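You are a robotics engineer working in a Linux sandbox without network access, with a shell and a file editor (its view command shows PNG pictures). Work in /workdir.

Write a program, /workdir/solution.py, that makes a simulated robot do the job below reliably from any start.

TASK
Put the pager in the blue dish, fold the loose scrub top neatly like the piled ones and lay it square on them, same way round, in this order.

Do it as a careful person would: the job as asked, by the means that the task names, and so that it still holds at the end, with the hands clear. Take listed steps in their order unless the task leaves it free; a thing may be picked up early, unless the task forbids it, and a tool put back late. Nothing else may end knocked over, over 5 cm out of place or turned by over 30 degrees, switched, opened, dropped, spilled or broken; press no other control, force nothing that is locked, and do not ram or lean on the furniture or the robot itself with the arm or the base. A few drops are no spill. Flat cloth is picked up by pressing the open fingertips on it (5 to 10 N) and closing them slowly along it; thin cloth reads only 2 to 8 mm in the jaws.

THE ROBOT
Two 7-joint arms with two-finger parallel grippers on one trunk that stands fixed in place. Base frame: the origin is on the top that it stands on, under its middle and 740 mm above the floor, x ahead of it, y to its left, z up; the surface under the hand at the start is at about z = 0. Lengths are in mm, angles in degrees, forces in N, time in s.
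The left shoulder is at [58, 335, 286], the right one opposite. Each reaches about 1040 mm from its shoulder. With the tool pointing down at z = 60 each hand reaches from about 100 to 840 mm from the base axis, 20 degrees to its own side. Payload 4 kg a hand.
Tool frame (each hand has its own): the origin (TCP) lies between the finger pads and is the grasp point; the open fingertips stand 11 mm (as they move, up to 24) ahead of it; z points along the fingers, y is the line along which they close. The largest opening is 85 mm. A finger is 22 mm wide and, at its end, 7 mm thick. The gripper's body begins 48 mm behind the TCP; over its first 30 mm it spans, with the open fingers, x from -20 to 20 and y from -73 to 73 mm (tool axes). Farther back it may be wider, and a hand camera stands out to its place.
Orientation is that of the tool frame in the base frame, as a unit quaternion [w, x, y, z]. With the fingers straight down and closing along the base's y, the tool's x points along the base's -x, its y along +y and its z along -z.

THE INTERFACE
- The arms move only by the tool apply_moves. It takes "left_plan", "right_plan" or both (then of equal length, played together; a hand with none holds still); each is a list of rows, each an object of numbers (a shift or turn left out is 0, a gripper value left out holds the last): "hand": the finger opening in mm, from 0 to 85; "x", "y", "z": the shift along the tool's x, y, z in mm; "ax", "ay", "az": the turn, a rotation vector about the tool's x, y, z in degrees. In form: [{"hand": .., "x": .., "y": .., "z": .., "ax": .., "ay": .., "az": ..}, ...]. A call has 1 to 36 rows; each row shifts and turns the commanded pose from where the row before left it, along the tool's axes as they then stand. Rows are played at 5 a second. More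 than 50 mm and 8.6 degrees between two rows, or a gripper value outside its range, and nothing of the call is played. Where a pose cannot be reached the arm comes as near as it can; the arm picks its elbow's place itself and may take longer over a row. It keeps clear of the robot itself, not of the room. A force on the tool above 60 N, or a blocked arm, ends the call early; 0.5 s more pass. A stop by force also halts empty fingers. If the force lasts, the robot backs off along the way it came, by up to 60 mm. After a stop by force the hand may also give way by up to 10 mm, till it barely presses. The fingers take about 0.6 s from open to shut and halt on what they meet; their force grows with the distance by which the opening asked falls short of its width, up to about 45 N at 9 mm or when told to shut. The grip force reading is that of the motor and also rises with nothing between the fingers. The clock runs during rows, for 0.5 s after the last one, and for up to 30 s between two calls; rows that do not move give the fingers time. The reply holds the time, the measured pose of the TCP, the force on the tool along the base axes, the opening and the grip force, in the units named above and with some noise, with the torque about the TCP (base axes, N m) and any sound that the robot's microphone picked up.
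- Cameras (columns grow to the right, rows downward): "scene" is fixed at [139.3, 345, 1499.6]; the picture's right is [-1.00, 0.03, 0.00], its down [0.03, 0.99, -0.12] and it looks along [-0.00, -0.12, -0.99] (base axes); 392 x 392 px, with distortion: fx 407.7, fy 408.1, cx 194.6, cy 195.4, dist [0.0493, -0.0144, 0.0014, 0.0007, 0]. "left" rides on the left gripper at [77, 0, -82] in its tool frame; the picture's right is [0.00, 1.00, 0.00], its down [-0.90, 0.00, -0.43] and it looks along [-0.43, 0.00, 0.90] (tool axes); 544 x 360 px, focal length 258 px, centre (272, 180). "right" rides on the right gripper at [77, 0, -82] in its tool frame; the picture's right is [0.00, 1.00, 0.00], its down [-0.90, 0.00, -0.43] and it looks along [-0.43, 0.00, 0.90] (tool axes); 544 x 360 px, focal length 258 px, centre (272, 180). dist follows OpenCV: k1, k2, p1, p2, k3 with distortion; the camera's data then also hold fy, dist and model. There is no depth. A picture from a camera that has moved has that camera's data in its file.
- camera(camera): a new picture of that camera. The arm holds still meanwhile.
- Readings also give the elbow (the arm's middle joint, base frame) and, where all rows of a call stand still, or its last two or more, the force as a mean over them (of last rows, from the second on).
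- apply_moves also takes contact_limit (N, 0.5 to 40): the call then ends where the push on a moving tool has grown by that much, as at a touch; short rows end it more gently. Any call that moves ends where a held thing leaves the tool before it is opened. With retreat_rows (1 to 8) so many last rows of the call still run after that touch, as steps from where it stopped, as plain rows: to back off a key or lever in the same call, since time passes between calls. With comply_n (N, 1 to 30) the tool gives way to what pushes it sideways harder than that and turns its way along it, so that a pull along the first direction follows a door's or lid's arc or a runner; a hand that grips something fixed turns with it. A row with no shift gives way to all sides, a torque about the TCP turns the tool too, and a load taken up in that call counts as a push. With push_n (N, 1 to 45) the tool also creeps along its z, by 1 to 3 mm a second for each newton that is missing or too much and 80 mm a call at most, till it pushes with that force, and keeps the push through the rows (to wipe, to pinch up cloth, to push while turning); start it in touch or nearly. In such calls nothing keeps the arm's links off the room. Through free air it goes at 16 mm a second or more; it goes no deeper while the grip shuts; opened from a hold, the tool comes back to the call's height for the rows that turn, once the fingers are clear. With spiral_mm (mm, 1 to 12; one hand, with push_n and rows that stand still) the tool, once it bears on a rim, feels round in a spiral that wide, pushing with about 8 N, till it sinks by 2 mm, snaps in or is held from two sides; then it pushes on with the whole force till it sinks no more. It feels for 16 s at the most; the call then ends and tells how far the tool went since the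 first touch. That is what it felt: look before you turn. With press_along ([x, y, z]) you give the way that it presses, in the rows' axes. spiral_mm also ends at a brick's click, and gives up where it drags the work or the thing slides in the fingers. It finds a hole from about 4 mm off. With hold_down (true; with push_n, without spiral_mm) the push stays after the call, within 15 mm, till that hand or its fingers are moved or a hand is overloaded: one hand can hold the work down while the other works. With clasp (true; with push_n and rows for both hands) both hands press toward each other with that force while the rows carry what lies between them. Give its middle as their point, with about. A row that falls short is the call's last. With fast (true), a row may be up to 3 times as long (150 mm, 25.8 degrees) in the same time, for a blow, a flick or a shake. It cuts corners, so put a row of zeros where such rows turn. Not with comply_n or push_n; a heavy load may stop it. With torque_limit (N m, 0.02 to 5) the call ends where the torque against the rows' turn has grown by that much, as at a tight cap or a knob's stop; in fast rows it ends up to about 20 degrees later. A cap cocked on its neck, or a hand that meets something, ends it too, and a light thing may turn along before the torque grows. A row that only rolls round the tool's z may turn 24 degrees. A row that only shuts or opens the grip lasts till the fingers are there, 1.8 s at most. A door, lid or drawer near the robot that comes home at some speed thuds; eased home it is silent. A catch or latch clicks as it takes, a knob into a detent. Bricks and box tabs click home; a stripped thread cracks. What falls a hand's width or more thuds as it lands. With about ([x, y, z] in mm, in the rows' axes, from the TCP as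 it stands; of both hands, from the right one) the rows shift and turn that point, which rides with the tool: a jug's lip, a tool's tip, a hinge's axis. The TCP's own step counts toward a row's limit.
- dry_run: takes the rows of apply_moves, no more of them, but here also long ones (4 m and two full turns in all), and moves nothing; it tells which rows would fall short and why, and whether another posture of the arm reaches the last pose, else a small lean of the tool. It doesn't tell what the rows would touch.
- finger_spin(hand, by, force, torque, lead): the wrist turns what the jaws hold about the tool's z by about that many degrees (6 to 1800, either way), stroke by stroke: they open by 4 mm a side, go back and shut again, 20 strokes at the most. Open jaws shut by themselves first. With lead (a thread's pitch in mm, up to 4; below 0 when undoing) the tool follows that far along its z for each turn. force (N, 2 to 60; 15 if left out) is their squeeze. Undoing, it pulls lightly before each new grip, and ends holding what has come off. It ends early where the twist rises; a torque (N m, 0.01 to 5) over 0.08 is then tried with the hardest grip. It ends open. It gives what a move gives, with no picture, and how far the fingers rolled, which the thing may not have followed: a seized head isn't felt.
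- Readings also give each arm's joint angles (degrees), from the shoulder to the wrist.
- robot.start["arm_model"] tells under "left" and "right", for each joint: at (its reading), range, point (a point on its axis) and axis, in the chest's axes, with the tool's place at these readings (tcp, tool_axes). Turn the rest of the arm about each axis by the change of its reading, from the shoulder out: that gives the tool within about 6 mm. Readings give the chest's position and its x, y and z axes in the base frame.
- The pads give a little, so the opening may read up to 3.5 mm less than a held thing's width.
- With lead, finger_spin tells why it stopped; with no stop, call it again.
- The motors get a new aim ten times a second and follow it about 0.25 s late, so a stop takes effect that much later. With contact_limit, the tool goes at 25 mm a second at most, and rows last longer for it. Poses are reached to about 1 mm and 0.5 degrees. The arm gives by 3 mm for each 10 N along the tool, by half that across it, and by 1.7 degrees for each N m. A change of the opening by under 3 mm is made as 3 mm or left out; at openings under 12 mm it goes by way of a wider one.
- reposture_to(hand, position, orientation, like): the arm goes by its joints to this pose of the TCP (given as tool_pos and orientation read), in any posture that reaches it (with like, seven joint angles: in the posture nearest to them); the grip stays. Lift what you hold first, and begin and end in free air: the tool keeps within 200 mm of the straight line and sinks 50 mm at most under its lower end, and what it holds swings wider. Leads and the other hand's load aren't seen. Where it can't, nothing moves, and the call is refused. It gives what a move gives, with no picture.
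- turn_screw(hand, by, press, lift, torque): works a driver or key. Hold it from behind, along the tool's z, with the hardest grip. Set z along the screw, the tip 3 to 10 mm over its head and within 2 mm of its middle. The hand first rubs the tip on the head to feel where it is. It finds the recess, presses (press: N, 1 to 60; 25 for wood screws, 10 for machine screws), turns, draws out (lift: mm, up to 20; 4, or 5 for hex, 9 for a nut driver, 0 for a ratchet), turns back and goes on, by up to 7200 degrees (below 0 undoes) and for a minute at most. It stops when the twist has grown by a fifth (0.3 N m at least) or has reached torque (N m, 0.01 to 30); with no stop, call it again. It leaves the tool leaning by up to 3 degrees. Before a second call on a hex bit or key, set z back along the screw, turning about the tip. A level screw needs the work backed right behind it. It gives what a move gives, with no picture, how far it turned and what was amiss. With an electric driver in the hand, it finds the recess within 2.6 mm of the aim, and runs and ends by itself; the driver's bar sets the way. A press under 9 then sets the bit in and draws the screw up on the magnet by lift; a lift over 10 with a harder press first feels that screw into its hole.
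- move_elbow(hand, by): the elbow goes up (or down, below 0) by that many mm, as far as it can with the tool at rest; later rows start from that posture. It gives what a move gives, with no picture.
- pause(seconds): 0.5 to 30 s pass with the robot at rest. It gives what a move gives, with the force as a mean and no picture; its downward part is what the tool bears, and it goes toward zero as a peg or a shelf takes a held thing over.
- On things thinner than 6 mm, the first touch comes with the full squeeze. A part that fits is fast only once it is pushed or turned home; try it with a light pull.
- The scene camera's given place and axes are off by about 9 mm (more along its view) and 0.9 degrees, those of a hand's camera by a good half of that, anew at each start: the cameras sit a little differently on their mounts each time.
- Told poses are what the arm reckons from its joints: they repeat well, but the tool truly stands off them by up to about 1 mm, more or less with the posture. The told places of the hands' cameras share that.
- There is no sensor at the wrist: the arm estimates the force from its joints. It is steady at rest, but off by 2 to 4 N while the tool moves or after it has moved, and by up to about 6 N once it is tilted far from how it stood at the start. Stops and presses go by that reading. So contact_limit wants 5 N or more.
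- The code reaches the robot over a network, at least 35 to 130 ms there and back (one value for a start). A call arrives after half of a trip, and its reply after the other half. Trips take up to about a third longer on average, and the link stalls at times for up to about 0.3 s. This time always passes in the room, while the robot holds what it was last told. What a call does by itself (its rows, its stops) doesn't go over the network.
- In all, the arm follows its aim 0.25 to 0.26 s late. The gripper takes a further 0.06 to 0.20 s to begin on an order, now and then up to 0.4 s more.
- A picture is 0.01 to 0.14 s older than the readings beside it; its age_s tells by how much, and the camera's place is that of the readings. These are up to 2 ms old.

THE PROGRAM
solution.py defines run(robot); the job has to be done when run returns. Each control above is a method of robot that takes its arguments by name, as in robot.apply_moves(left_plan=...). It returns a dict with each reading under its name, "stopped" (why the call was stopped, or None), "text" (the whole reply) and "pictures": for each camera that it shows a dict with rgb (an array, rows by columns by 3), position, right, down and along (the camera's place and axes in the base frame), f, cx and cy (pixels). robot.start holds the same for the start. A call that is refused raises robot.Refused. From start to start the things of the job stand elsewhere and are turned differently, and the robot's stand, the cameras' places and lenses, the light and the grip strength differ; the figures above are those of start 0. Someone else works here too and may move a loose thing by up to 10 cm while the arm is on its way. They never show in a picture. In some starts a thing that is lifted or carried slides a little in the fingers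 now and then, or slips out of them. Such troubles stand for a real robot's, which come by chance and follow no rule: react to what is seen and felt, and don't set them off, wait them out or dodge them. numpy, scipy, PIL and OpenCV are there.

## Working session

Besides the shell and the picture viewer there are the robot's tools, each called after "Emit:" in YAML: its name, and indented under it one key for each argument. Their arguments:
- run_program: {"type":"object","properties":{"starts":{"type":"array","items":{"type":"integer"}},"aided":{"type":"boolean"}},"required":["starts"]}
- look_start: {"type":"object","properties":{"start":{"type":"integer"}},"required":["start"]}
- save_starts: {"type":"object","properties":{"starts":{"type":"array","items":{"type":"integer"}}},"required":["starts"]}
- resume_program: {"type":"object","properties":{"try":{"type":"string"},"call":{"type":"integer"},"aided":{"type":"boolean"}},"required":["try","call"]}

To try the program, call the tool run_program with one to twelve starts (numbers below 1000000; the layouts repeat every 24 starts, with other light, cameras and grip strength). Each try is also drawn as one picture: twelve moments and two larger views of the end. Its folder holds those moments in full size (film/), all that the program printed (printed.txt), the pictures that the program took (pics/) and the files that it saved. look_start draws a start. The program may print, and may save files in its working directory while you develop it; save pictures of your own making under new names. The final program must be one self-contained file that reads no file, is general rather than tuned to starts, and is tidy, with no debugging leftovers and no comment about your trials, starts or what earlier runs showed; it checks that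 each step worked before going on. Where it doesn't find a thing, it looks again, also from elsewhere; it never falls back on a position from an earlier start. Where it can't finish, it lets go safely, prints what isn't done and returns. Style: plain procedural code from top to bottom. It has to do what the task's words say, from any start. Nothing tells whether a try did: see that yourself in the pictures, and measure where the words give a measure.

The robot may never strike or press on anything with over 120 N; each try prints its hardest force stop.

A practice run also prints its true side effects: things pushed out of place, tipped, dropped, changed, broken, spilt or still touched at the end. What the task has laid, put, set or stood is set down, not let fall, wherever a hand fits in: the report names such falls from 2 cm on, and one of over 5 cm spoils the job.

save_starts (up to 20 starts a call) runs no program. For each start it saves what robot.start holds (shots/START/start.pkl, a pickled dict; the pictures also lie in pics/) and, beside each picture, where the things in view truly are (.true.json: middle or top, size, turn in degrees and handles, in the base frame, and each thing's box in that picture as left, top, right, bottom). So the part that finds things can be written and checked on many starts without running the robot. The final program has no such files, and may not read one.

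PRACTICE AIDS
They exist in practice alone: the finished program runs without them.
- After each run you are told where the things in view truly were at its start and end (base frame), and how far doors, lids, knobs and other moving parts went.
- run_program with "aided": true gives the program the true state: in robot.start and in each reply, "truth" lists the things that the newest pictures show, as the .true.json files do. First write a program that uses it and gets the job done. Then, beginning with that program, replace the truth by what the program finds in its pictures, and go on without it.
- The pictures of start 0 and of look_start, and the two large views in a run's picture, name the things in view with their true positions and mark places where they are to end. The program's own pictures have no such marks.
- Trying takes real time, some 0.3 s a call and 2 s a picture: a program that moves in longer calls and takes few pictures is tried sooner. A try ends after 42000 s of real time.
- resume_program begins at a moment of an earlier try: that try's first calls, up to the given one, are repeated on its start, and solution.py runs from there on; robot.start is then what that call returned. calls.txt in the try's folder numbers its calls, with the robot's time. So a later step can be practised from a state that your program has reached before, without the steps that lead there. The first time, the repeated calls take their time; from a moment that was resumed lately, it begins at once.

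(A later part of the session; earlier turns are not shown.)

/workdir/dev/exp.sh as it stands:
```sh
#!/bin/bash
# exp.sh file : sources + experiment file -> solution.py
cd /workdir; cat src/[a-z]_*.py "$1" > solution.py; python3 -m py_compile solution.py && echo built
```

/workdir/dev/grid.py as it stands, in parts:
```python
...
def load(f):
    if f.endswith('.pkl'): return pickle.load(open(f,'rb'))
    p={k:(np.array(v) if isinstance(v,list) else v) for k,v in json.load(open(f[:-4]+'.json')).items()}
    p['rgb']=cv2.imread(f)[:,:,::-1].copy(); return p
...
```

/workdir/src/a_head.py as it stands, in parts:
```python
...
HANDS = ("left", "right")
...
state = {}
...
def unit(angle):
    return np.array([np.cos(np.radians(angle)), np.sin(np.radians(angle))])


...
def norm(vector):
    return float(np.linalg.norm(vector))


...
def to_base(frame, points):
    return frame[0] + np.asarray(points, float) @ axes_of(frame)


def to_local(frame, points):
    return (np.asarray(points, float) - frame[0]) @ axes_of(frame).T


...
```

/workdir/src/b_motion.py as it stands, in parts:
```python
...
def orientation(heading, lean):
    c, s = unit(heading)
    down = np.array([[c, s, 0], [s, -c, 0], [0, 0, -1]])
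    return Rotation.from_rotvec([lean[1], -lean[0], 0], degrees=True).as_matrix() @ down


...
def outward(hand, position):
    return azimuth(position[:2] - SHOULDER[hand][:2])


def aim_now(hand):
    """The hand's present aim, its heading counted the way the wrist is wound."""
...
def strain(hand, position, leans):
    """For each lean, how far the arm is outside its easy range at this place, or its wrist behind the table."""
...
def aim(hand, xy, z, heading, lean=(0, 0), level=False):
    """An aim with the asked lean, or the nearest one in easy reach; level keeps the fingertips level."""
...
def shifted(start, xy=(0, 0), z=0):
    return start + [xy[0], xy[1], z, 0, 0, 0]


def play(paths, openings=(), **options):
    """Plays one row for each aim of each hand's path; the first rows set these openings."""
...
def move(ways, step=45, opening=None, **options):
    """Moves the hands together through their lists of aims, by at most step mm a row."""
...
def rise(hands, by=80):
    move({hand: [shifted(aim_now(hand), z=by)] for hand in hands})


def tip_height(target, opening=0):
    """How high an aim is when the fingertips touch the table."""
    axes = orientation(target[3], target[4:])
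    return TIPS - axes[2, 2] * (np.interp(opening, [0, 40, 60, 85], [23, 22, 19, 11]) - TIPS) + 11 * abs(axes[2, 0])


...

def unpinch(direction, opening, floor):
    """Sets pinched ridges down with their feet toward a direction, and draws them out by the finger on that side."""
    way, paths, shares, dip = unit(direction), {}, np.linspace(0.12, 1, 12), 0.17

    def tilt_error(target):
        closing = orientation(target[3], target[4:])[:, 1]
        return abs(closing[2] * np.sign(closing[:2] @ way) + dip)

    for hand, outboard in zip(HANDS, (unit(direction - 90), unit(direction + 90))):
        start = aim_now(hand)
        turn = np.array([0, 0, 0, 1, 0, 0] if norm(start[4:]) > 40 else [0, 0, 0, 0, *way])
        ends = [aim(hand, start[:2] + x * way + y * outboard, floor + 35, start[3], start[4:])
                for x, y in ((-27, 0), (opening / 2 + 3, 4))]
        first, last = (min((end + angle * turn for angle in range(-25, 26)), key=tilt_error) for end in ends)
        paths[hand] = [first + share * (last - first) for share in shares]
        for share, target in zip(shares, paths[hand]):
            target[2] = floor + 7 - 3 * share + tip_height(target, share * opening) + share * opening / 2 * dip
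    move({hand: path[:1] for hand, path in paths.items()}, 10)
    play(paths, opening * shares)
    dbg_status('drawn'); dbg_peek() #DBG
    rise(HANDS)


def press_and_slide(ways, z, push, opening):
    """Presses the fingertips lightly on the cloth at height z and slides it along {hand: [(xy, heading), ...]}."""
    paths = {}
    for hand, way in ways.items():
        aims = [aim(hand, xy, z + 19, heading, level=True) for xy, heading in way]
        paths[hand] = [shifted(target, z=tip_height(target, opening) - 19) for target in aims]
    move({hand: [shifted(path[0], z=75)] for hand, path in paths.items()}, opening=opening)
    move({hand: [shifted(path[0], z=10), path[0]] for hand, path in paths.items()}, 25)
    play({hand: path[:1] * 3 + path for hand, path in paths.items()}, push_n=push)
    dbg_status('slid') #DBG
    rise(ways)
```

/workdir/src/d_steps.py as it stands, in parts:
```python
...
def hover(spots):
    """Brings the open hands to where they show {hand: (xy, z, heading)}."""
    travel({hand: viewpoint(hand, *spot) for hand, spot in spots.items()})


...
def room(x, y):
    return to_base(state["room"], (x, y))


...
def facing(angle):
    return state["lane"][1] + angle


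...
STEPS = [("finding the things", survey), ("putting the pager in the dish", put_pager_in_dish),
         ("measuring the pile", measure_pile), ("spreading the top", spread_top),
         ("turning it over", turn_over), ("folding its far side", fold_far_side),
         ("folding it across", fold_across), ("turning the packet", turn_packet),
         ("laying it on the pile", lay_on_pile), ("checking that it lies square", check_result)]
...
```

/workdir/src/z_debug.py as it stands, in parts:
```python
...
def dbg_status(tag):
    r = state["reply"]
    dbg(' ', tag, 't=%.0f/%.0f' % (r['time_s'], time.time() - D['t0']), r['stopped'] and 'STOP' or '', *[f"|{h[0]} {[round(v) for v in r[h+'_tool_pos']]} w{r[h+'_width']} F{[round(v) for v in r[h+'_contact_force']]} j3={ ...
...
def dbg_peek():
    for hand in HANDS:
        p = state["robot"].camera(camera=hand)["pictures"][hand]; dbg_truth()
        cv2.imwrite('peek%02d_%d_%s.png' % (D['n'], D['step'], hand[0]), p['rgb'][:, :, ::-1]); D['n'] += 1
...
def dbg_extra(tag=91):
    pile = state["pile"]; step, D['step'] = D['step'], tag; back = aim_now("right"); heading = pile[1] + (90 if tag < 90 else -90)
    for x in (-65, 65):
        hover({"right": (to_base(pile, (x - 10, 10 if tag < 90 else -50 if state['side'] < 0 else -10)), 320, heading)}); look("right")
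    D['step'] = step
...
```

```bash
cd /workdir; ls runs/062_start87 runs/062_start87/film | head -80; sed -n '/== 8/,$p' runs/062_start87/log.txt | cut -c1-220; cat dev/hmap.py; sed -n '76,120p' runs/062_start87/calls.txt | cut -c1-150
```

```text
runs/062_start87:
calls.txt
film
film.png
log.txt
look00_0_l.pkl
look01_0_r.pkl
look02_0_l.pkl
look03_0_r.pkl
look04_1_r.pkl
look05_1_r.pkl
look06_1_r.pkl
look07_1_r.pkl
look08_2_r.pkl
look09_3_l.pkl
look10_3_r.pkl
look11_4_l.pkl
look12_4_r.pkl
look13_5_l.pkl
look14_5_r.pkl
look15_6_l.pkl
look16_6_r.pkl
look19_6_l.pkl
look20_6_r.pkl
look21_8_r.pkl
look22_8_r.pkl
look23_8_l.pkl
look24_8_l.pkl
look25_8_r.pkl
look30_81_r.pkl
look31_81_r.pkl
look32_9_r.pkl
look33_91_r.pkl
look34_91_r.pkl
peek17_6_l.png
peek18_6_r.png
peek26_8_l.png
peek27_8_r.png
peek28_8_l.png
peek29_8_r.png
pics
printed.txt
solution.py
state0.pk
state1.pk
state2.pk
state3.pk
state4.pk
state5.pk
state6.pk
state7.pk
state8.pk
state9.pk

runs/062_start87/film:
00_0s.png
01_24s.png
02_35s.png
03_56s.png
04_80s.png
05_100s.png
06_116s.png
07_144s.png
08_179s.png
09_220s.png
10_246s.png
11_288s.png
== 8 laying it on the pile calls 80 t=198/1701
   untwist left [495. -83. 440. -49.   8.  -9.] (25.8 46.9 -80.9 33 60.8 109.5 -13.8)
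   -> (47.5 35 13.6 34.4 -9.8 99.9 9.5)
   TRUE H- (468 -235 16) H+ (405 -137 9) T+ (465 -202 6) T- (570 -169 20) neck (382 -232 2) top 44
   CORNERS ((-162 -124 23) (166 -159 5) (174 131 3) (-141 155 9)) neck (186 -2) H ((123 56) (106 -58)) 0.3
  packet L 380 W 288 294 [[  -5.5  149.5]
 [   4.5 -142.5]]
   untwist left [495. -83. 440. -49.   8.  -8.] (47.5 34.9 13.6 34.4 -9.8 99.9 9.5)
   -> (47.5 35 13.6 34.4 -9.8 99.9 9.5)
packet ([ 372.5 -220.2] -143.8) length 358 near [[  -8.5  147.5]
 [  -0.5 -142.5]]
inside 26
  pinch t=225/1806  |l [397, -79, 31] w9.9 F[-1, -3, 7] j3=13 |r [519, -243, 34] w10.7 F[-3, 0, 8] j3=8
  leaned 57 t=233/2039  |l [391, -61, 28] w9.9 F[1, 0, 9] j3=8 |r [519, -243, 34] w10.7 F[-3, 0, 9] j3=8
   TRUE H- (494 -206 32) H+ (433 -117 28) T+ (476 -195 9) T- (576 -174 20) neck (434 -199 2) top 47
   CORNERS ((-170 -115 24) (96 -143 7) (99 132 1) (-139 165 10)) neck (125 7) H ((84 51) (72 -55)) 0.25
   SHORT left 7.4 1.1 [401. -75. 424. -54.  27. -32.] (27.5 2 -22.3 99.2 0 37.9 4.4)
  carried t=236/2156  |l [396, -68, 414] w9.6 F[0, -2, -1] j3=-22 |r [525, -240, 421] w9.9 F[0, 0, 0] j3=24
  carried t=240/2295  |l [554, -164, 449] w9.6 F[0, -1, -2] j3=-17 |r [708, -313, 453] w9.9 F[-1, 0, 1] j3=21
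  carried t=243/2461  |l [696, -276, 268] w9.6 F[0, -1, -2] j3=-10 |r [872, -392, 272] w9.9 F[-3, 1, 1] j3=18
  carried t=246/2585  |l [596, -468, 124] w9.6 F[-1, -1, -1] j3=0 |r [778, -587, 130] w9.9 F[-1, 0, 0] j3=18
   SHORT left 9.1 0.9 [ 614. -466.   95.  -56.   34.  -46.] (55.1 75.8 -2.7 38.5 21.4 8.6 -17.9)
   SHORT right 10.3 0.8 [ 792. -573.   90.  -31.   15.    2.] (-17.9 65.7 13.3 36.1 -21 65.7 -2.5)
   SHORT left 8.2 1.1 [ 579. -519.   94.  -56.   37.  -51.] (63.6 80.9 13.3 33.9 16.9 4.5 -29.2)
   SHORT right 7.5 0.9 [ 763. -629.   82.  -31.   15.    2.] (-23.6 66.6 11.2 38.3 -21.9 64.3 4)
  drawn t=250/2792  |l [572, -499, 79] w85.3 F[1, 2, 4] j3=13 |r [759, -625, 76] w85.3 F[1, 2, 6] j3=11
   TRUE H- (726 -588 79) H+ (647 -525 92) T+ (735 -550 67) T- (808 -511 78) neck (681 -593 60) top 109
   TRUE H- (727 -587 78) H+ (647 -527 91) T+ (735 -549 65) T- (809 -509 77) neck (678 -593 60) top 115
  slid t=267/2967  |l [366, -8, 300] w84.7 F[-1, -1, 0] j3=-4 |r [548, -557, 81] w0.0 F[0, 0, 4] j3=15
  slid t=275/3099  |l [366, -8, 300] w84.7 F[-1, -1, 0] j3=-4 |r [739, -670, 89] w0.0 F[0, 2, 3] j3=15
== 9 checking that it lies square calls 119 t=277/3129
   TRUE H- (717 -602 76) H+ (632 -547 91) T+ (721 -567 67) T- (791 -521 76) neck (662 -615 60) top 113
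   CORNERS ((-163 138 73) (-148 -145 87) (117 -139 59) (155 143 58)) neck (140 14) H ((100 54) (97 -46)) 0.27
lettering [34.   9.2] 8.117 overhang [-3.3 21.2]
"""height.py RUN.. -> dev/h.png : stereo height map (mm above the pile) from the last two step-9 looks"""
exec(open('/workdir/dev/off.py').read())
ims=[]
for run,tag in [(r,t) for r in sys.argv[1:] for t in sorted({f.split('_')[-2] for f in glob.glob(f'/workdir/runs/{r}/look*_[89][0-9]_r.pkl')})]:
    st=pickle.load(open(f'/workdir/runs/{run}/state9.pk','rb')); pile=st['pile']; z0=st['pile height']
    P=[lookpic(f) for f in sorted(glob.glob(f'/workdir/runs/{run}/look*_{tag}_r.pkl'))[-2:]]
    X,Y=np.meshgrid(np.arange(230,-230,-1.),np.arange(185,-185,-1.),indexing='ij'); cells=to_base(pile,np.stack([X,Y],-1))
    zs=np.arange(-12,70,1.5); S=[]; G=[]
    for z in zs:
        I=[]
        for p in P:
            px=project(p,np.concatenate([cells,np.full(X.shape+(1,),float(z+z0))],-1)).astype('f4')
            g=cv2.remap(np.log(p['rgb'].astype('f4').mean(2)+10),px[...,0],px[...,1],cv2.INTER_CUBIC); I.append(g-cv2.GaussianBlur(g,(0,0),5))
        G.append(cv2.remap(P[1]['rgb'],px[...,0],px[...,1],cv2.INTER_CUBIC))
        b=lambda a: cv2.GaussianBlur(a,(0,0),7)
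        S.append(cv2.GaussianBlur(b(I[0]*I[1])/np.sqrt(b(I[0]**2)*b(I[1]**2)+1e-9),(0,0),2))
    S=np.array(S); k=S.argmax(0); H=zs[k]; ok=S.max(0)>.35
    ortho=np.take_along_axis(np.array(G),k[None,...,None],0)[0]
    inner=(abs(Y)<125)&(X>-165)&(X<130)&ok
    print(run,tag,'height pct 5/50/95/99',np.percentile(H[inner],[5,50,95,99]),'std %.1f'%H[inner].std())
    im=cv2.applyColorMap(np.clip(H*255/50,0,255).astype('u1'),cv2.COLORMAP_JET); im[~ok]=0
    pts=np.array([[185-y,230-x] for x,y in PILE_OUTLINE]).astype('i4'); cv2.polylines(im,[pts],False,(255,255,255),1)
    for h in range(0,51,10): cv2.putText(im,str(h),(4+h*5,452),0,.5,[int(c) for c in cv2.applyColorMap(np.array([[h*255//50]],'u1'),cv2.COLORMAP_JET)[0,0]],2)
    o=np.clip(ortho*140./np.median(P[1]['rgb'][...,1][P[1]['cloth']>.5]),0,255).astype('u1')[...,::-1].copy(); p=P[1]; px=project(p,np.concatenate([cells,np.full(X.shape+(1,),float(z0+16))],-1)).astype('f4'); flat=np.clip(cv2.remap(p['rgb'],px[...,0],px[...,1],cv2.INTER_CUBIC)*140./np.median(p['rgb'][...,1][p['cloth']>.5]),0,255).astype('u1')[...,::-1].copy(); cv2.polylines(flat,[pts],False,(0,0,255),1); cv2.putText(flat,run+' '+tag,(4,14),0,.5,(0,255,255),1); ims.append(np.vstack([flat,im]))
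cv2.imwrite('/workdir/dev/t.png',np.hstack(ims))
76 187.4 s apply_moves
77 191.2 s apply_moves
78 192.7 s apply_moves
79 196.2 s apply_moves
80 198.0 s apply_moves
81 201.2 s apply_moves
82 206.2 s reposture_to
83 206.3 s camera
84 212.0 s apply_moves
85 212.2 s camera
86 212.3 s camera
87 213.3 s reposture_to
88 219.7 s apply_moves
89 219.8 s camera
90 219.9 s camera
91 221.8 s apply_moves
92 225.2 s apply_moves
93 227.8 s apply_moves
94 230.9 s apply_moves
95 232.8 s apply_moves
96 232.9 s camera
97 233.1 s camera
98 236.3 s apply_moves
99 239.5 s apply_moves
100 242.9 s apply_moves
101 245.5 s apply_moves
102 247.2 s apply_moves
103 250.2 s apply_moves
104 250.3 s camera
105 250.4 s camera
106 252.2 s apply_moves
107 255.7 s apply_moves
108 257.5 s apply_moves
109 257.6 s camera
110 259.6 s apply_moves
111 259.8 s camera
112 262.3 s apply_moves
113 263.7 s apply_moves
114 266.9 s apply_moves
115 267.9 s apply_moves
116 270.6 s apply_moves
117 272.1 s apply_moves
118 275.3 s apply_moves
119 277.1 s apply_moves
120 283.3 s apply_moves
```

```bash
cd /workdir; python3 dev/hmap.py 062_start87 062_start88 061_start211 2>&1 | tail
```

```text
062_start87 81 height pct 5/50/95/99 [ 7.5 24.  40.5 54. ] std 10.7
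062_start87 91 height pct 5/50/95/99 [13.5 27.  43.5 51. ] std 9.8
062_start88 81 height pct 5/50/95/99 [ 9.  22.5 34.5 40.5] std 8.9
062_start88 91 height pct 5/50/95/99 [ 6. 21. 30. 33.] std 8.1
061_start211 81 height pct 5/50/95/99 [ 6.  22.5 42.  67.2] std 12.7
061_start211 91 height pct 5/50/95/99 [ 4.5 19.5 31.5 51. ] std 9.3
```

View /workdir/dev/t.png

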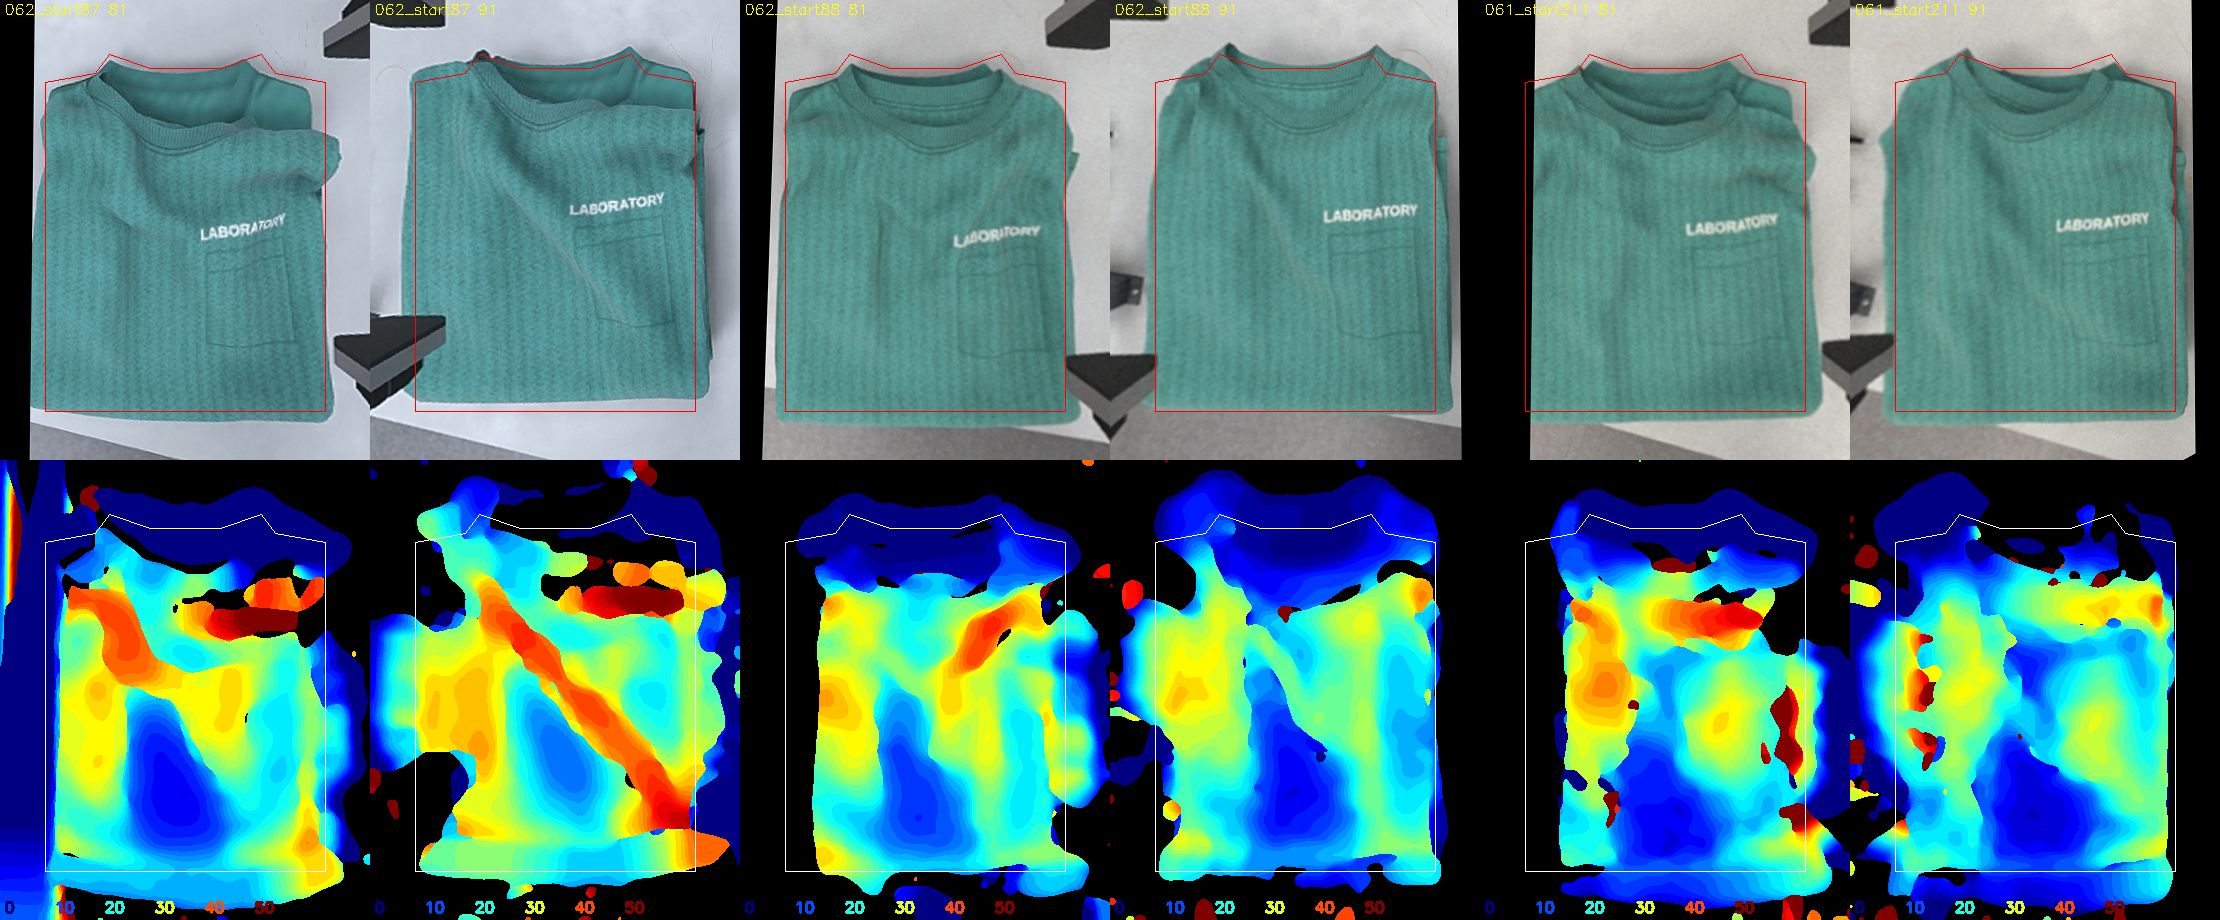

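```bash
cd /workdir; python3 - <<'E'
import cv2,glob,numpy as np
rows=[]
for r in ['062_start87','062_start88','061_start211']:
    f=sorted(glob.glob(f'runs/{r}/peek*_8_*.png'))
    print(r,f)
    ims=[cv2.imread(x) for x in f[:4]]
    rows.append(np.hstack([cv2.convertScaleAbs(i,alpha=1.3) for i in ims]))
cv2.imwrite('dev/t.png',np.vstack(rows))
E
for r in 062_start88 061_start211; do sed -n '/== 8/,$p' runs/$r/log.txt | grep -E "packet|inside|pinch|leaned|drawn|slid" | cut -c1-200; done
```

```text
062_start87 ['runs/062_start87/peek26_8_l.png', 'runs/062_start87/peek27_8_r.png', 'runs/062_start87/peek28_8_l.png', 'runs/062_start87/peek29_8_r.png']
062_start88 ['runs/062_start88/peek26_8_l.png', 'runs/062_start88/peek27_8_r.png', 'runs/062_start88/peek28_8_l.png', 'runs/062_start88/peek29_8_r.png']
061_start211 ['runs/061_start211/peek15_8_l.png', 'runs/061_start211/peek16_8_r.png', 'runs/061_start211/peek17_8_l.png', 'runs/061_start211/peek18_8_r.png']
  packet L 379 W 288 288 [[   2.5  148.5]
packet ([ 382.1 -228.4] -142.8) length 359.1 near [[  -1.5  147.5]
inside 28.22
  pinch t=232/2068  |l [401, -88, 30] w10.8 F[0, -2, 7] j3=10 |r [528, -251, 33] w12.4 F[-4, 0, 8] j3=-14
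  leaned 52 t=239/2361  |l [395, -69, 29] w10.8 F[2, 3, 8] j3=9 |r [528, -251, 33] w12.4 F[-4, 0, 8] j3=-14
  drawn t=256/3038  |l [608, -451, 76] w86.4 F[4, 3, 3] j3=-3 |r [784, -590, 76] w85.1 F[1, 2, 6] j3=-21
  slid t=271/3167  |l [384, -10, 297] w85.1 F[0, 0, -1] j3=-3 |r [584, -504, 85] w0.0 F[2, 2, 6] j3=-18
  slid t=279/3276  |l [384, -10, 297] w85.1 F[0, 0, -1] j3=-3 |r [764, -636, 86] w0.0 F[1, 4, 4] j3=-16
  packet L 377 W 288 287 [[   8.5  145.5]
packet ([ 378.7 -234.4] -144.8) length 361.4 near [[  -3.5  145.5]
inside 30
  pinch t=254/2117  |l [410, -98, 31] w10.5 F[0, -1, 8] j3=10 |r [526, -258, 32] w12.0 F[-5, -2, 8] j3=-1
  leaned 67 t=262/2355  |l [402, -79, 25] w10.1 F[0, -1, 9] j3=11 |r [526, -258, 32] w12.0 F[-4, -2, 8] j3=-1
  drawn t=279/2784  |l [606, -505, 80] w85.3 F[2, 4, 8] j3=22 |r [789, -622, 78] w85.7 F[-1, 1, 3] j3=-3
  slid t=296/2872  |l [376, -15, 298] w85.3 F[1, 0, 1] j3=-8 |r [585, -566, 85] w0.0 F[1, 0, 5] j3=0
  slid t=303/2945  |l [376, -15, 298] w85.3 F[1, 0, 1] j3=-8 |r [774, -669, 87] w0.0 F[1, 2, 4] j3=2
```

View /workdir/dev/t.png

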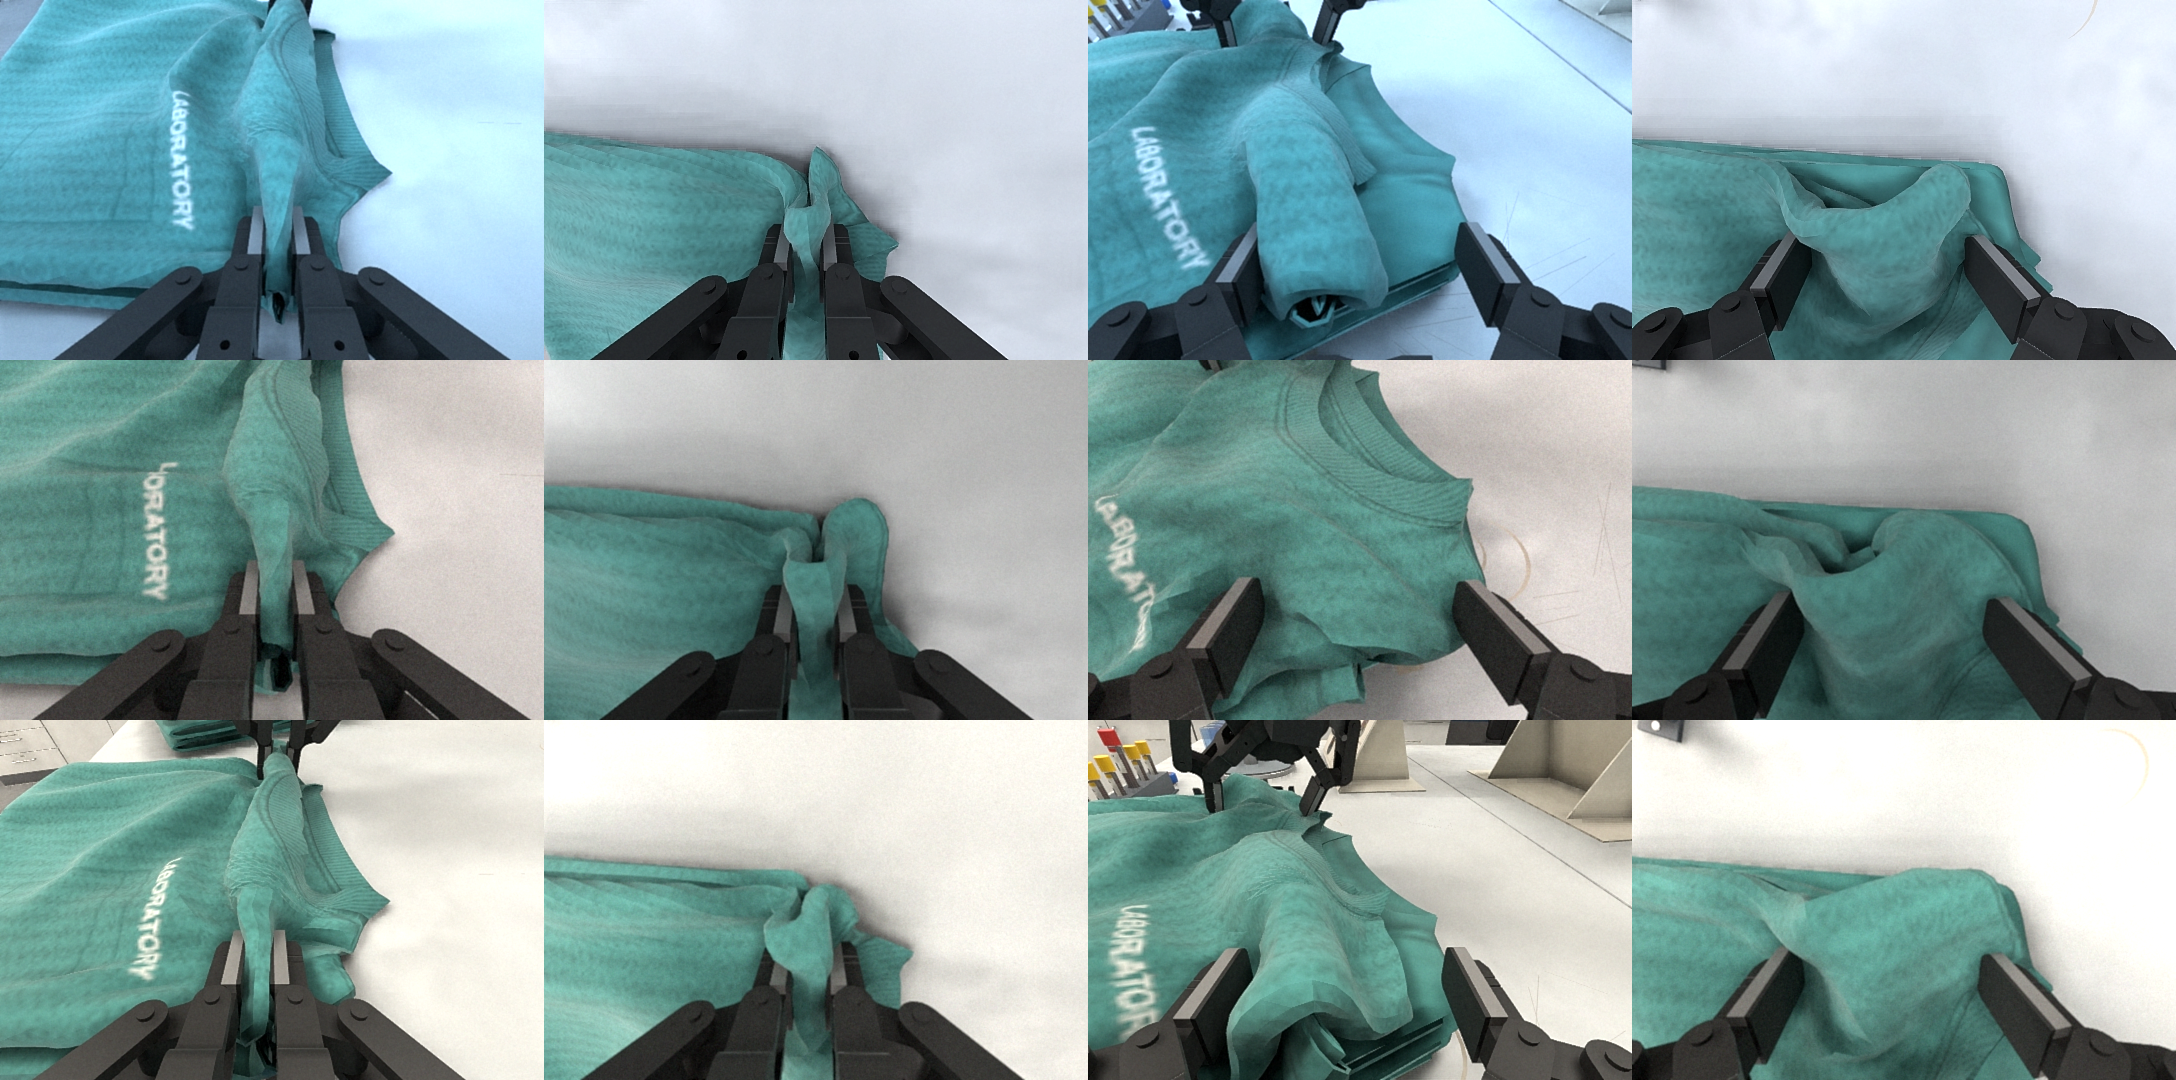

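```bash
cd /workdir; cp -r src dev/src_v2; python3 - <<'E'
import re
p='src/b_motion.py'; s=open(p).read()
a=s.index('def unpinch'); b=s.index('def press_and_slide')
new='''def dipped(target, way, dip, z, opening=0):
    """The aim turned so that its finger toward way is lower by dip (a sine), the lower one at height z."""
    def error(turned):
        closing = orientation(turned[3], turned[4:])[:, 1]
        return abs(closing[2] * np.sign(closing[:2] @ way) + dip)

    turn = np.array([0, 0, 0, 1, 0, 0] if norm(target[4:]) > 40 else [0, 0, 0, 0, *way])
    target = min((target + angle * turn for angle in range(-50, 51)), key=error)
    return shifted(target, z=z + tip_height(target, opening) + opening / 2 * abs(dip) - target[2])


def unpinch(direction, opening, floor):
    """Sets pinched ridges down with their feet toward a direction, and draws them out by the finger on that side."""
    way, shares, landings, draws = unit(direction), np.linspace(0.12, 1, 12), {}, {}
    for hand, outboard in zip(HANDS, (unit(direction - 90), unit(direction + 90))):
        start = aim_now(hand)
        first, last = (aim(hand, start[:2] + x * way + y * outboard, floor + 35, start[3], start[4:])
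                       for x, y in ((-32, 0), (opening / 2 + 3, 4)))
        draws[hand] = [dipped(first + share * (last - first), way, 0.17, floor + 7 - 3 * share, share * opening)
                       for share in shares]
        landings[hand] = [dipped(shifted(first, x * way), way, dip, floor + z)
                          for x, z, dip in ((32, 42, -0.4), (28, 26, -0.4), (12, 14, -0.3))] + draws[hand][:1]
    for k in range(4): #DBG
        move({hand: landing[k:k + 1] for hand, landing in landings.items()}, 10); dbg_status('landing'); dbg_peek() #DBG
    move(landings, 10) if 0 else 0 #DBG
    play(draws, opening * shares)
    dbg_status('drawn'); dbg_peek() #DBG
    rise(HANDS)


'''
open(p,'w').write(s[:a]+new+s[b:])
E
cat > dev/x_rel4.py <<'E'
RESUME = ('062_start87', 9)
def x_step():
    pile, floor, half, opening = state["pile"], state["pile height"], 103, 85
    dbg_peek()
    unpinch(pile[1], opening, floor)
    hover({"left": (room(-200, 400), 300, facing(0))})
    dbg_extra(81)
STEPS[9] = ("x", x_step)
E
dev/exp.sh dev/x_rel4.py; cat dev/mock.py | head -60
```

```text
built
exec(open('/workdir/dev/off.py').read())
os.makedirs('/tmp/mock',exist_ok=True); os.chdir('/tmp/mock')
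B=len(sys.argv)>1 and sys.argv[1]=='B'
W=(np.array([230,-540.]) if B else np.zeros(2),44.6 if B else 0)
def w(p): return to_base(W,p)
def wf(p,a): return (w(p),W[1]+a)
SC=dict(pile=wf((370,-320),184),dish=wf((390,640),150),pager=wf((170,-70),83),top=wf((513,298),0))
if B:
    L=int(sys.argv[2]); T=truth(L); p=T.get('folded teal scrub top49'); d=T.get('blue dish') or {3:dict(centre=[124,208],yaw=150),16:dict(centre=[76,154],yaw=146),19:dict(centre=[46,163],yaw=144)}[L]
    W=(456*unit(44.8)-598*unit(44.8),44.8)
    SC=dict(pile=(np.array(p['centre'][:2]),p['yaw']+90),dish=(np.array(d['centre'][:2]),d['yaw']+90),pager=(np.array([440,-450.]),20),top=(np.array(T['teal scrub top']['neck'][:2]),44.8))
exec(os.environ.get('SC',''))
class Mock:
    class Refused(Exception): pass
    def __init__(s):
        s.p={'left':np.array([442,624,279.]),'right':np.array([375,23,295.])}; s.R={h:orientation(180,(0,0)) for h in HANDS}
        s.w={h:85.2 for h in HANDS}; s.t=0; s.rel={'left':140,'right':133}; s.start=s.reply(None); s.held=None
    def reply(s,stop):
        r={'time_s':s.t,'stopped':stop,'text':''}
        for h in HANDS:
            q=Rotation.from_matrix(s.R[h]).as_quat(); r.update({h+'_tool_pos':list(s.p[h]),h+'_orientation':[q[3],*q[:3]],h+'_width':s.w[h],h+'_contact_force':[0,0,0],h+'_joint angles':[0]*6+[s.rel[h]*(-1 if h=='left' else 1)]})
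        return r
    def apply_moves(s,contact_limit=None,push_n=None,**plans):
        stop=None; assert len({len(v) for v in plans.values()})==1
        for k,rows in plans.items():
            h=k[:-5]; assert 1<=len(rows)<=36; worst=0; ml=0; mr=0
            for r in rows:
                d=np.array([r['x'],r['y'],r['z']]); a=np.array([r['ax'],r['ay'],r['az']]); assert norm(d)<=50 and norm(a)<=8.6
                s.p[h]=s.p[h]+s.R[h]@d; s.R[h]=s.R[h]@Rotation.from_rotvec(a,degrees=True).as_matrix()
                if 'hand' in r:
                    assert 0<=r['hand']<=85; s.w[h]=max(r['hand'],4)
                    if r['hand']==37: s.w[h]=45; s.held=h
                    elif s.held==h: s.held=None; SC['pager']=(s.p[h][:2].copy(),azimuth(s.R[h][:,0]))
                ln=np.degrees(np.arccos(np.clip(-s.R[h][2,2],-1,1)))*unit(azimuth(s.R[h][:,2])); hd=-azimuth(orientation(0,ln).T@s.R[h][:,0])
                s.rel[h]+=wrap(hd-outward(h,s.p[h])-s.rel[h]); worst=max(worst,strain(h,s.p[h],ln[None])[0]); ml=max(ml,norm(ln)); mr=max(mr,abs(s.rel[h]))
                if contact_limit and D['step']==2 and s.p[h][2]<72: stop='contact'; break
            if worst>2500 or ml>25 or mr>160: print('      !',h,s.p[h].round(),'strain',round(worst**.5),'lean',round(ml),ln.round(),'rel',round(mr))
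        s.t+=len(rows)*.2+.5; return s.reply(stop)
    def reposture_to(s,hand,position,orientation,like):
        w,x,y,z=orientation; s.p[hand]=np.array(position); s.R[hand]=Rotation.from_quat([x,y,z,w]).as_matrix(); return s.reply(None)
    def camera(s,camera):
        h=camera; A=s.R[h]@TC; pic=dict(position=s.p[h]+s.R[h]@[77,0,-82.],right=A[:,0],down=A[:,1],along=A[:,2],f=258.,cx=272.,cy=180.)
        v,u=np.mgrid[:360,:544]; ray=A[:,2]+((u-272)/258)[...,None]*A[:,0]+((v-180)/258)[...,None]*A[:,1]
        def at(z): return pic['position'][:2]+ray[...,:2]*((z-pic['position'][2])/np.minimum(ray[...,2],-1e-3))[...,None]
        im=np.full((360,544,3),190,'u1'); im[to_local(W,at(0))[...,0]>598]=90
        def poly(fr,pts,z,c):
            m=np.zeros((1600,1600),'u1'); cv2.fillPoly(m,[np.round(np.array(pts)+800).astype('i4')],1)
            L=(to_local(fr,at(z))+800).astype('f4'); im[cv2.remap(m,L[...,0],L[...,1],cv2.INTER_NEAREST)>0]=c
        teal=(70,150,140); st=D['step']; b=state.get('body'); text=lambda fr,c,z:poly((to_base(fr,c),fr[1]),rectangle((12,100)),z,(240,240,240))
        if st<=3:
            poly(SC['top'],neck_outline(-364,120)+[(-300,200),(-380,-260),(-281,-290)],4,teal); text(SC['top'],LETTERING,6)
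            if s.w['left']<10: poly((to_base(SC['top'],(-140,-380)),SC['top'][1]+65),[(0,0),(400,0),(0,220)],2,teal)
        if st==4: poly(b,neck_outline(-190,220)+[(-660,220),(-660,-200)],4,teal)
        if st==5: poly(b,neck_outline(-310,135)+[(-660,135),(-660,-250),(-263,-250),(-280,-310)],4,teal)
        if st==6:
            if s.w['left']<10: b=(to_base((room(-382,230),state['room'][1]+8),(660,0)),state['room'][1]+8) if B else (to_base(b,(-268,6)),b[1])
            poly(b,neck_outline(-141,141)+[(-660,136),(-660,-136)],6,teal)
        if st==8: poly((to_base(state['packet'],(165,0)),state['packet'][1]),neck_outline(-141,141)+[(-352,138),(-352,-138)],12,teal)
        poly(SC['dish'],rectangle(DISH_SIZE),20,(20,60,170)); poly(SC['pile'],PILE_OUTLINE,50,teal); text(SC['pile'],(-16,-72),60)
        if not s.held:
```

```bash
cd /workdir; cat > /tmp/t1.py <<'E'
exec(open('/workdir/dev/off.py').read())
st=pickle.load(open('/workdir/runs/062_start87/state9.pk','rb')); state.update(st)
pile=st['pile']; floor=st['pile height']; print(pile,floor,st['grips'])
S={}
for h,(y,lean) in st['grips'].items():
    fold=(to_base(pile,(-5-179,0)),pile[1]+180); xy=to_base(fold,(8-247,y)); S[h]=aim(h,xy,24+floor+50,fold[1]-90,lean*unit(outward(h,xy))); print(h,S[h])
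aim_now=lambda h:S[h]
def show(w,*a,**k):
    for h,p in w.items():
        for t in p:
            ax=orientation(t[3],t[4:]); print(h,t.round(1),to_local(pile,t[:2]).round(),'closing',np.round(ax[2,1],2),'strain',round(float(strain(h,t[:3],t[None,4:])[0])**.5))
move=play=show; rise=dbg_status=lambda *a:0; dbg_peek=lambda:0
unpinch(pile[1],85,floor)
E
python3 /tmp/t1.py; head -12 dev/off.py
```

```text
(array([ 722. , -487.4]), np.float64(239.06486239567562)) 57.25178378421571 {'left': (np.float64(103.0), 42), 'right': (np.float64(-103.0), 0)}
left [ 605.4 -481.6  131.3  -30.9   33.4  -44.9]
right [ 782.1 -587.5  131.3  -30.9   12.    -4. ]
left [ 605.4 -481.6  128.9  -24.9   33.4  -44.9] [  55. -103.] closing 0.39 strain 0
right [ 782.1 -587.5  124.2  -30.9   -1.9  -27.2] [ 55. 103.] closing 0.41 strain 116
left [ 607.5 -478.2  112.9  -24.9   33.4  -44.9] [  51. -103.] closing 0.39 strain 0
right [ 784.1 -584.1  108.2  -30.9   -1.9  -27.2] [ 51. 103.] closing 0.41 strain 115
left [ 615.7 -464.5  101.4  -31.9   33.4  -44.9] [  35. -103.] closing 0.3 strain 0
right [ 792.4 -570.4   96.4  -30.9    1.7  -21.2] [ 35. 103.] closing 0.29 strain 88
left [ 616.7 -461.9   95.3  -64.9   33.9  -45.6] [  32. -103.] closing -0.17 strain 0
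right [ 794.2 -568.3   89.7  -30.9   15.6    2. ] [ 32. 103.] closing -0.17 strain 0
left [ 616.7 -461.9   95.3  -64.9   33.9  -45.6] [  32. -103.] closing -0.17 strain 0
left [ 613.2 -467.1   95.6  -64.9   34.2  -46.1] [  38. -104.] closing -0.17 strain 0
left [ 609.7 -472.2   95.8  -64.9   34.5  -46.6] [  45. -104.] closing -0.17 strain 0
left [ 606.3 -477.4   96.1  -64.9   34.8  -47. ] [  51. -104.] closing -0.17 strain 0
left [ 602.8 -482.5   96.4  -64.9   35.1  -47.5] [  57. -105.] closing -0.17 strain 0
left [ 599.3 -487.7   96.4  -64.9   35.5  -48. ] [  63. -105.] closing -0.17 strain 0
left [ 595.9 -492.8   96.3  -64.9   35.8  -48.5] [  69. -105.] closing -0.17 strain 0
left [ 592.4 -498.    96.2  -64.9   36.1  -49. ] [  76. -106.] closing -0.17 strain 0
left [ 589.  -503.1   95.8  -64.9   36.4  -49.4] [  82. -106.] closing -0.17 strain 0
left [ 585.5 -508.3   95.1  -64.9   36.7  -49.9] [  88. -106.] closing -0.17 strain 0
left [ 582.  -513.4   94.6  -64.9   37.1  -50.4] [  94. -107.] closing -0.17 strain 0
left [ 578.6 -518.6   94.   -64.9   37.4  -50.9] [ 100. -107.] closing -0.17 strain 0
right [ 794.2 -568.3   89.7  -30.9   15.6    2. ] [ 32. 103.] closing -0.17 strain 0
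right [ 791.3 -573.8   89.9  -30.9   15.6    2. ] [ 39. 104.] closing -0.17 strain 0
right [ 788.3 -579.3   90.1  -30.9   15.6    2. ] [ 45. 104.] closing -0.17 strain 0
right [ 785.4 -584.8   90.3  -30.9   15.6    2. ] [ 51. 104.] closing -0.17 strain 0
right [ 782.5 -590.2   90.4  -30.9   15.6    2. ] [ 57. 105.] closing -0.17 strain 0
right [ 779.6 -595.7   90.1  -30.9   15.6    2. ] [ 63. 105.] closing -0.17 strain 0
right [ 776.7 -601.2   89.5  -30.9   15.6    2. ] [ 70. 105.] closing -0.17 strain 0
right [ 773.8 -606.7   88.8  -30.9   15.6    2. ] [ 76. 106.] closing -0.17 strain 0
right [ 770.9 -612.2   87.4  -30.9   15.6    2. ] [ 82. 106.] closing -0.17 strain 0
right [ 768.  -617.6   85.7  -30.9   15.6    2. ] [ 88. 106.] closing -0.17 strain 0
right [ 765.  -623.1   83.9  -30.9   15.6    2. ] [ 94. 107.] closing -0.17 strain 0
right [ 762.1 -628.6   82.2  -30.9   15.6    2. ] [101. 107.] closing -0.17 strain 0
"""offline helpers: load saved pictures through the program's own vision"""
import sys,json,glob,pickle,numpy as np,cv2,os
np.set_printoptions(precision=1,suppress=True,linewidth=200)
for f in sorted(glob.glob('/workdir/src/[a-z]_*.py')): exec(compile(open(f).read(),f,'exec'))
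TC=np.array([[0,1,0],[-.9026,0,-.4305],[-.4305,0,.9026]]).T
def raw(f):
    if f.endswith('.pkl'): return pickle.load(open(f,'rb'))
    p={k:(np.array(v) if isinstance(v,list) else v) for k,v in json.load(open(f[:-4]+'.json')).items()}
    p['rgb']=cv2.imread(f)[:,:,::-1].copy(); return p
def cam_axes(p): return np.stack([p['right'],p['down'],p['along']],1)
def mount(start,hand):
    p=start['pictures'][hand]; q=start[hand+'_orientation']; R=Rotation.from_quat([*q[1:],q[0]]).as_matrix()
```

```bash
cd /workdir; python3 - <<'E'
p='src/b_motion.py'; s=open(p).read()
a=s.index('def dipped'); b=s.index('def unpinch')
new='''def dipped(hand, target, way, dip, z, opening=0):
    """The aim turned till its finger toward way is lower by dip (a sine), as far as the arm allows, and z high."""
    def dip_of(turned):
        closing = orientation(turned[3], turned[4:])[:, 1]
        return -closing[2] * np.sign(closing[:2] @ way)

    turn = np.array([0, 0, 0, 1, 0, 0] if norm(target[4:]) > 40 else [0, 0, 0, 0, *way])
    turns = target + np.arange(-50, 51)[:, None] * turn
    target = turns[np.argmin(abs(np.array([dip_of(turned) for turned in turns]) - dip)
                             + strain(hand, target[:3], turns[:, 4:]) / 10000)]
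    return shifted(target, z=z + tip_height(target, opening) + opening / 2 * abs(dip_of(target)) - target[2])


'''
s=s[:a]+new+s[b:]
s=s.replace('''        draws[hand] = [dipped(first + share * (last - first), way, 0.17, floor + 7 - 3 * share, share * opening)
''','''        draws[hand] = [dipped(hand, first + share * (last - first), way, 0.17, floor + 7 - 3 * share, share * opening)
''').replace('[dipped(shifted(first, x * way), way','[dipped(hand, shifted(first, x * way), way')
open(p,'w').write(s)
E
python3 /tmp/t1.py | head -12; dev/exp.sh dev/x_rel4.py
```

```text
(array([ 722. , -487.4]), np.float64(239.06486239567562)) 57.25178378421571 {'left': (np.float64(103.0), 42), 'right': (np.float64(-103.0), 0)}
left [ 605.4 -481.6  131.3  -30.9   33.4  -44.9]
right [ 782.1 -587.5  131.3  -30.9   12.    -4. ]
left [ 605.4 -481.6  128.9  -24.9   33.4  -44.9] [  55. -103.] closing 0.39 strain 0
right [ 782.1 -587.5  124.5  -30.9    6.3  -13.4] [ 55. 103.] closing 0.14 strain 37
left [ 607.5 -478.2  112.9  -24.9   33.4  -44.9] [  51. -103.] closing 0.39 strain 0
right [ 784.1 -584.1  108.5  -30.9    6.9  -12.6] [ 51. 103.] closing 0.13 strain 27
left [ 615.7 -464.5  101.4  -31.9   33.4  -44.9] [  35. -103.] closing 0.3 strain 0
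right [ 792.4 -570.4   96.5  -30.9    8.4  -10. ] [ 35. 103.] closing 0.07 strain 21
left [ 616.7 -461.9   95.3  -64.9   33.9  -45.6] [  32. -103.] closing -0.17 strain 0
right [ 794.2 -568.3   89.7  -30.9   15.6    2. ] [ 32. 103.] closing -0.17 strain 0
left [ 616.7 -461.9   95.3  -64.9   33.9  -45.6] [  32. -103.] closing -0.17 strain 0
built
```

Emit:
resume_program:
  try: "062_start87"
  call: 102
  aided: true

```text
start 87: the program ran to its end; ended at 266 s after 23 calls; force stops 0; side effects: none; picture: runs/063_start87/film.png
truly, at the start (base frame, mm): pager middle [455.0, -462.0, 10.0], turned -171.0 degrees; dish top [127.0, 195.0, 4.0], turned 138.0 degrees; teal scrub top middle [319.0, -69.0, 7.0], its own corners (two of the hem, then the upper outer ends) [[405.0, 202.0, 2.0], [573.0, -264.0, 2.0], [578.0, -245.0, 5.0], [242.0, -59.0, 9.0]], the middle of its top edge [412.0, 102.0, 6.0], 49% lying open; blue dish middle [127.0, 195.0, 13.0], turned 138.0 degrees; folded teal scrub top middle [725.0, -490.0, 49.0], turned 149.0 degrees; folded teal scrub top middle [715.0, -492.0, 29.0], turned 150.0 degrees
truly, at the end (base frame, mm): pager middle [127.0, 194.0, 14.0], turned 138.0 degrees; dish top [127.0, 195.0, 4.0], turned 138.0 degrees; teal scrub top middle [746.0, -467.0, 74.0], its own corners (two of the hem, then the upper outer ends) [[735.0, -575.0, 75.0], [647.0, -521.0, 84.0], [739.0, -544.0, 65.0], [815.0, -501.0, 75.0]], the middle of its top edge [664.0, -597.0, 61.0], 27% lying open; folded teal scrub top middle [723.0, -496.0, 49.0], turned 149.0 degrees; folded teal scrub top middle [713.0, -498.0, 29.0], turned 150.0 degrees; folded teal scrub top middle [717.0, -508.0, 9.0], turned 147.0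 degrees; long red sample tube middle [1020.0, -529.0, 59.0], turned 135.0 degrees; blue dish middle [127.0, 195.0, 13.0], turned 138.0 degrees
The pager is in the dish and the folded top lies on the pile.
```

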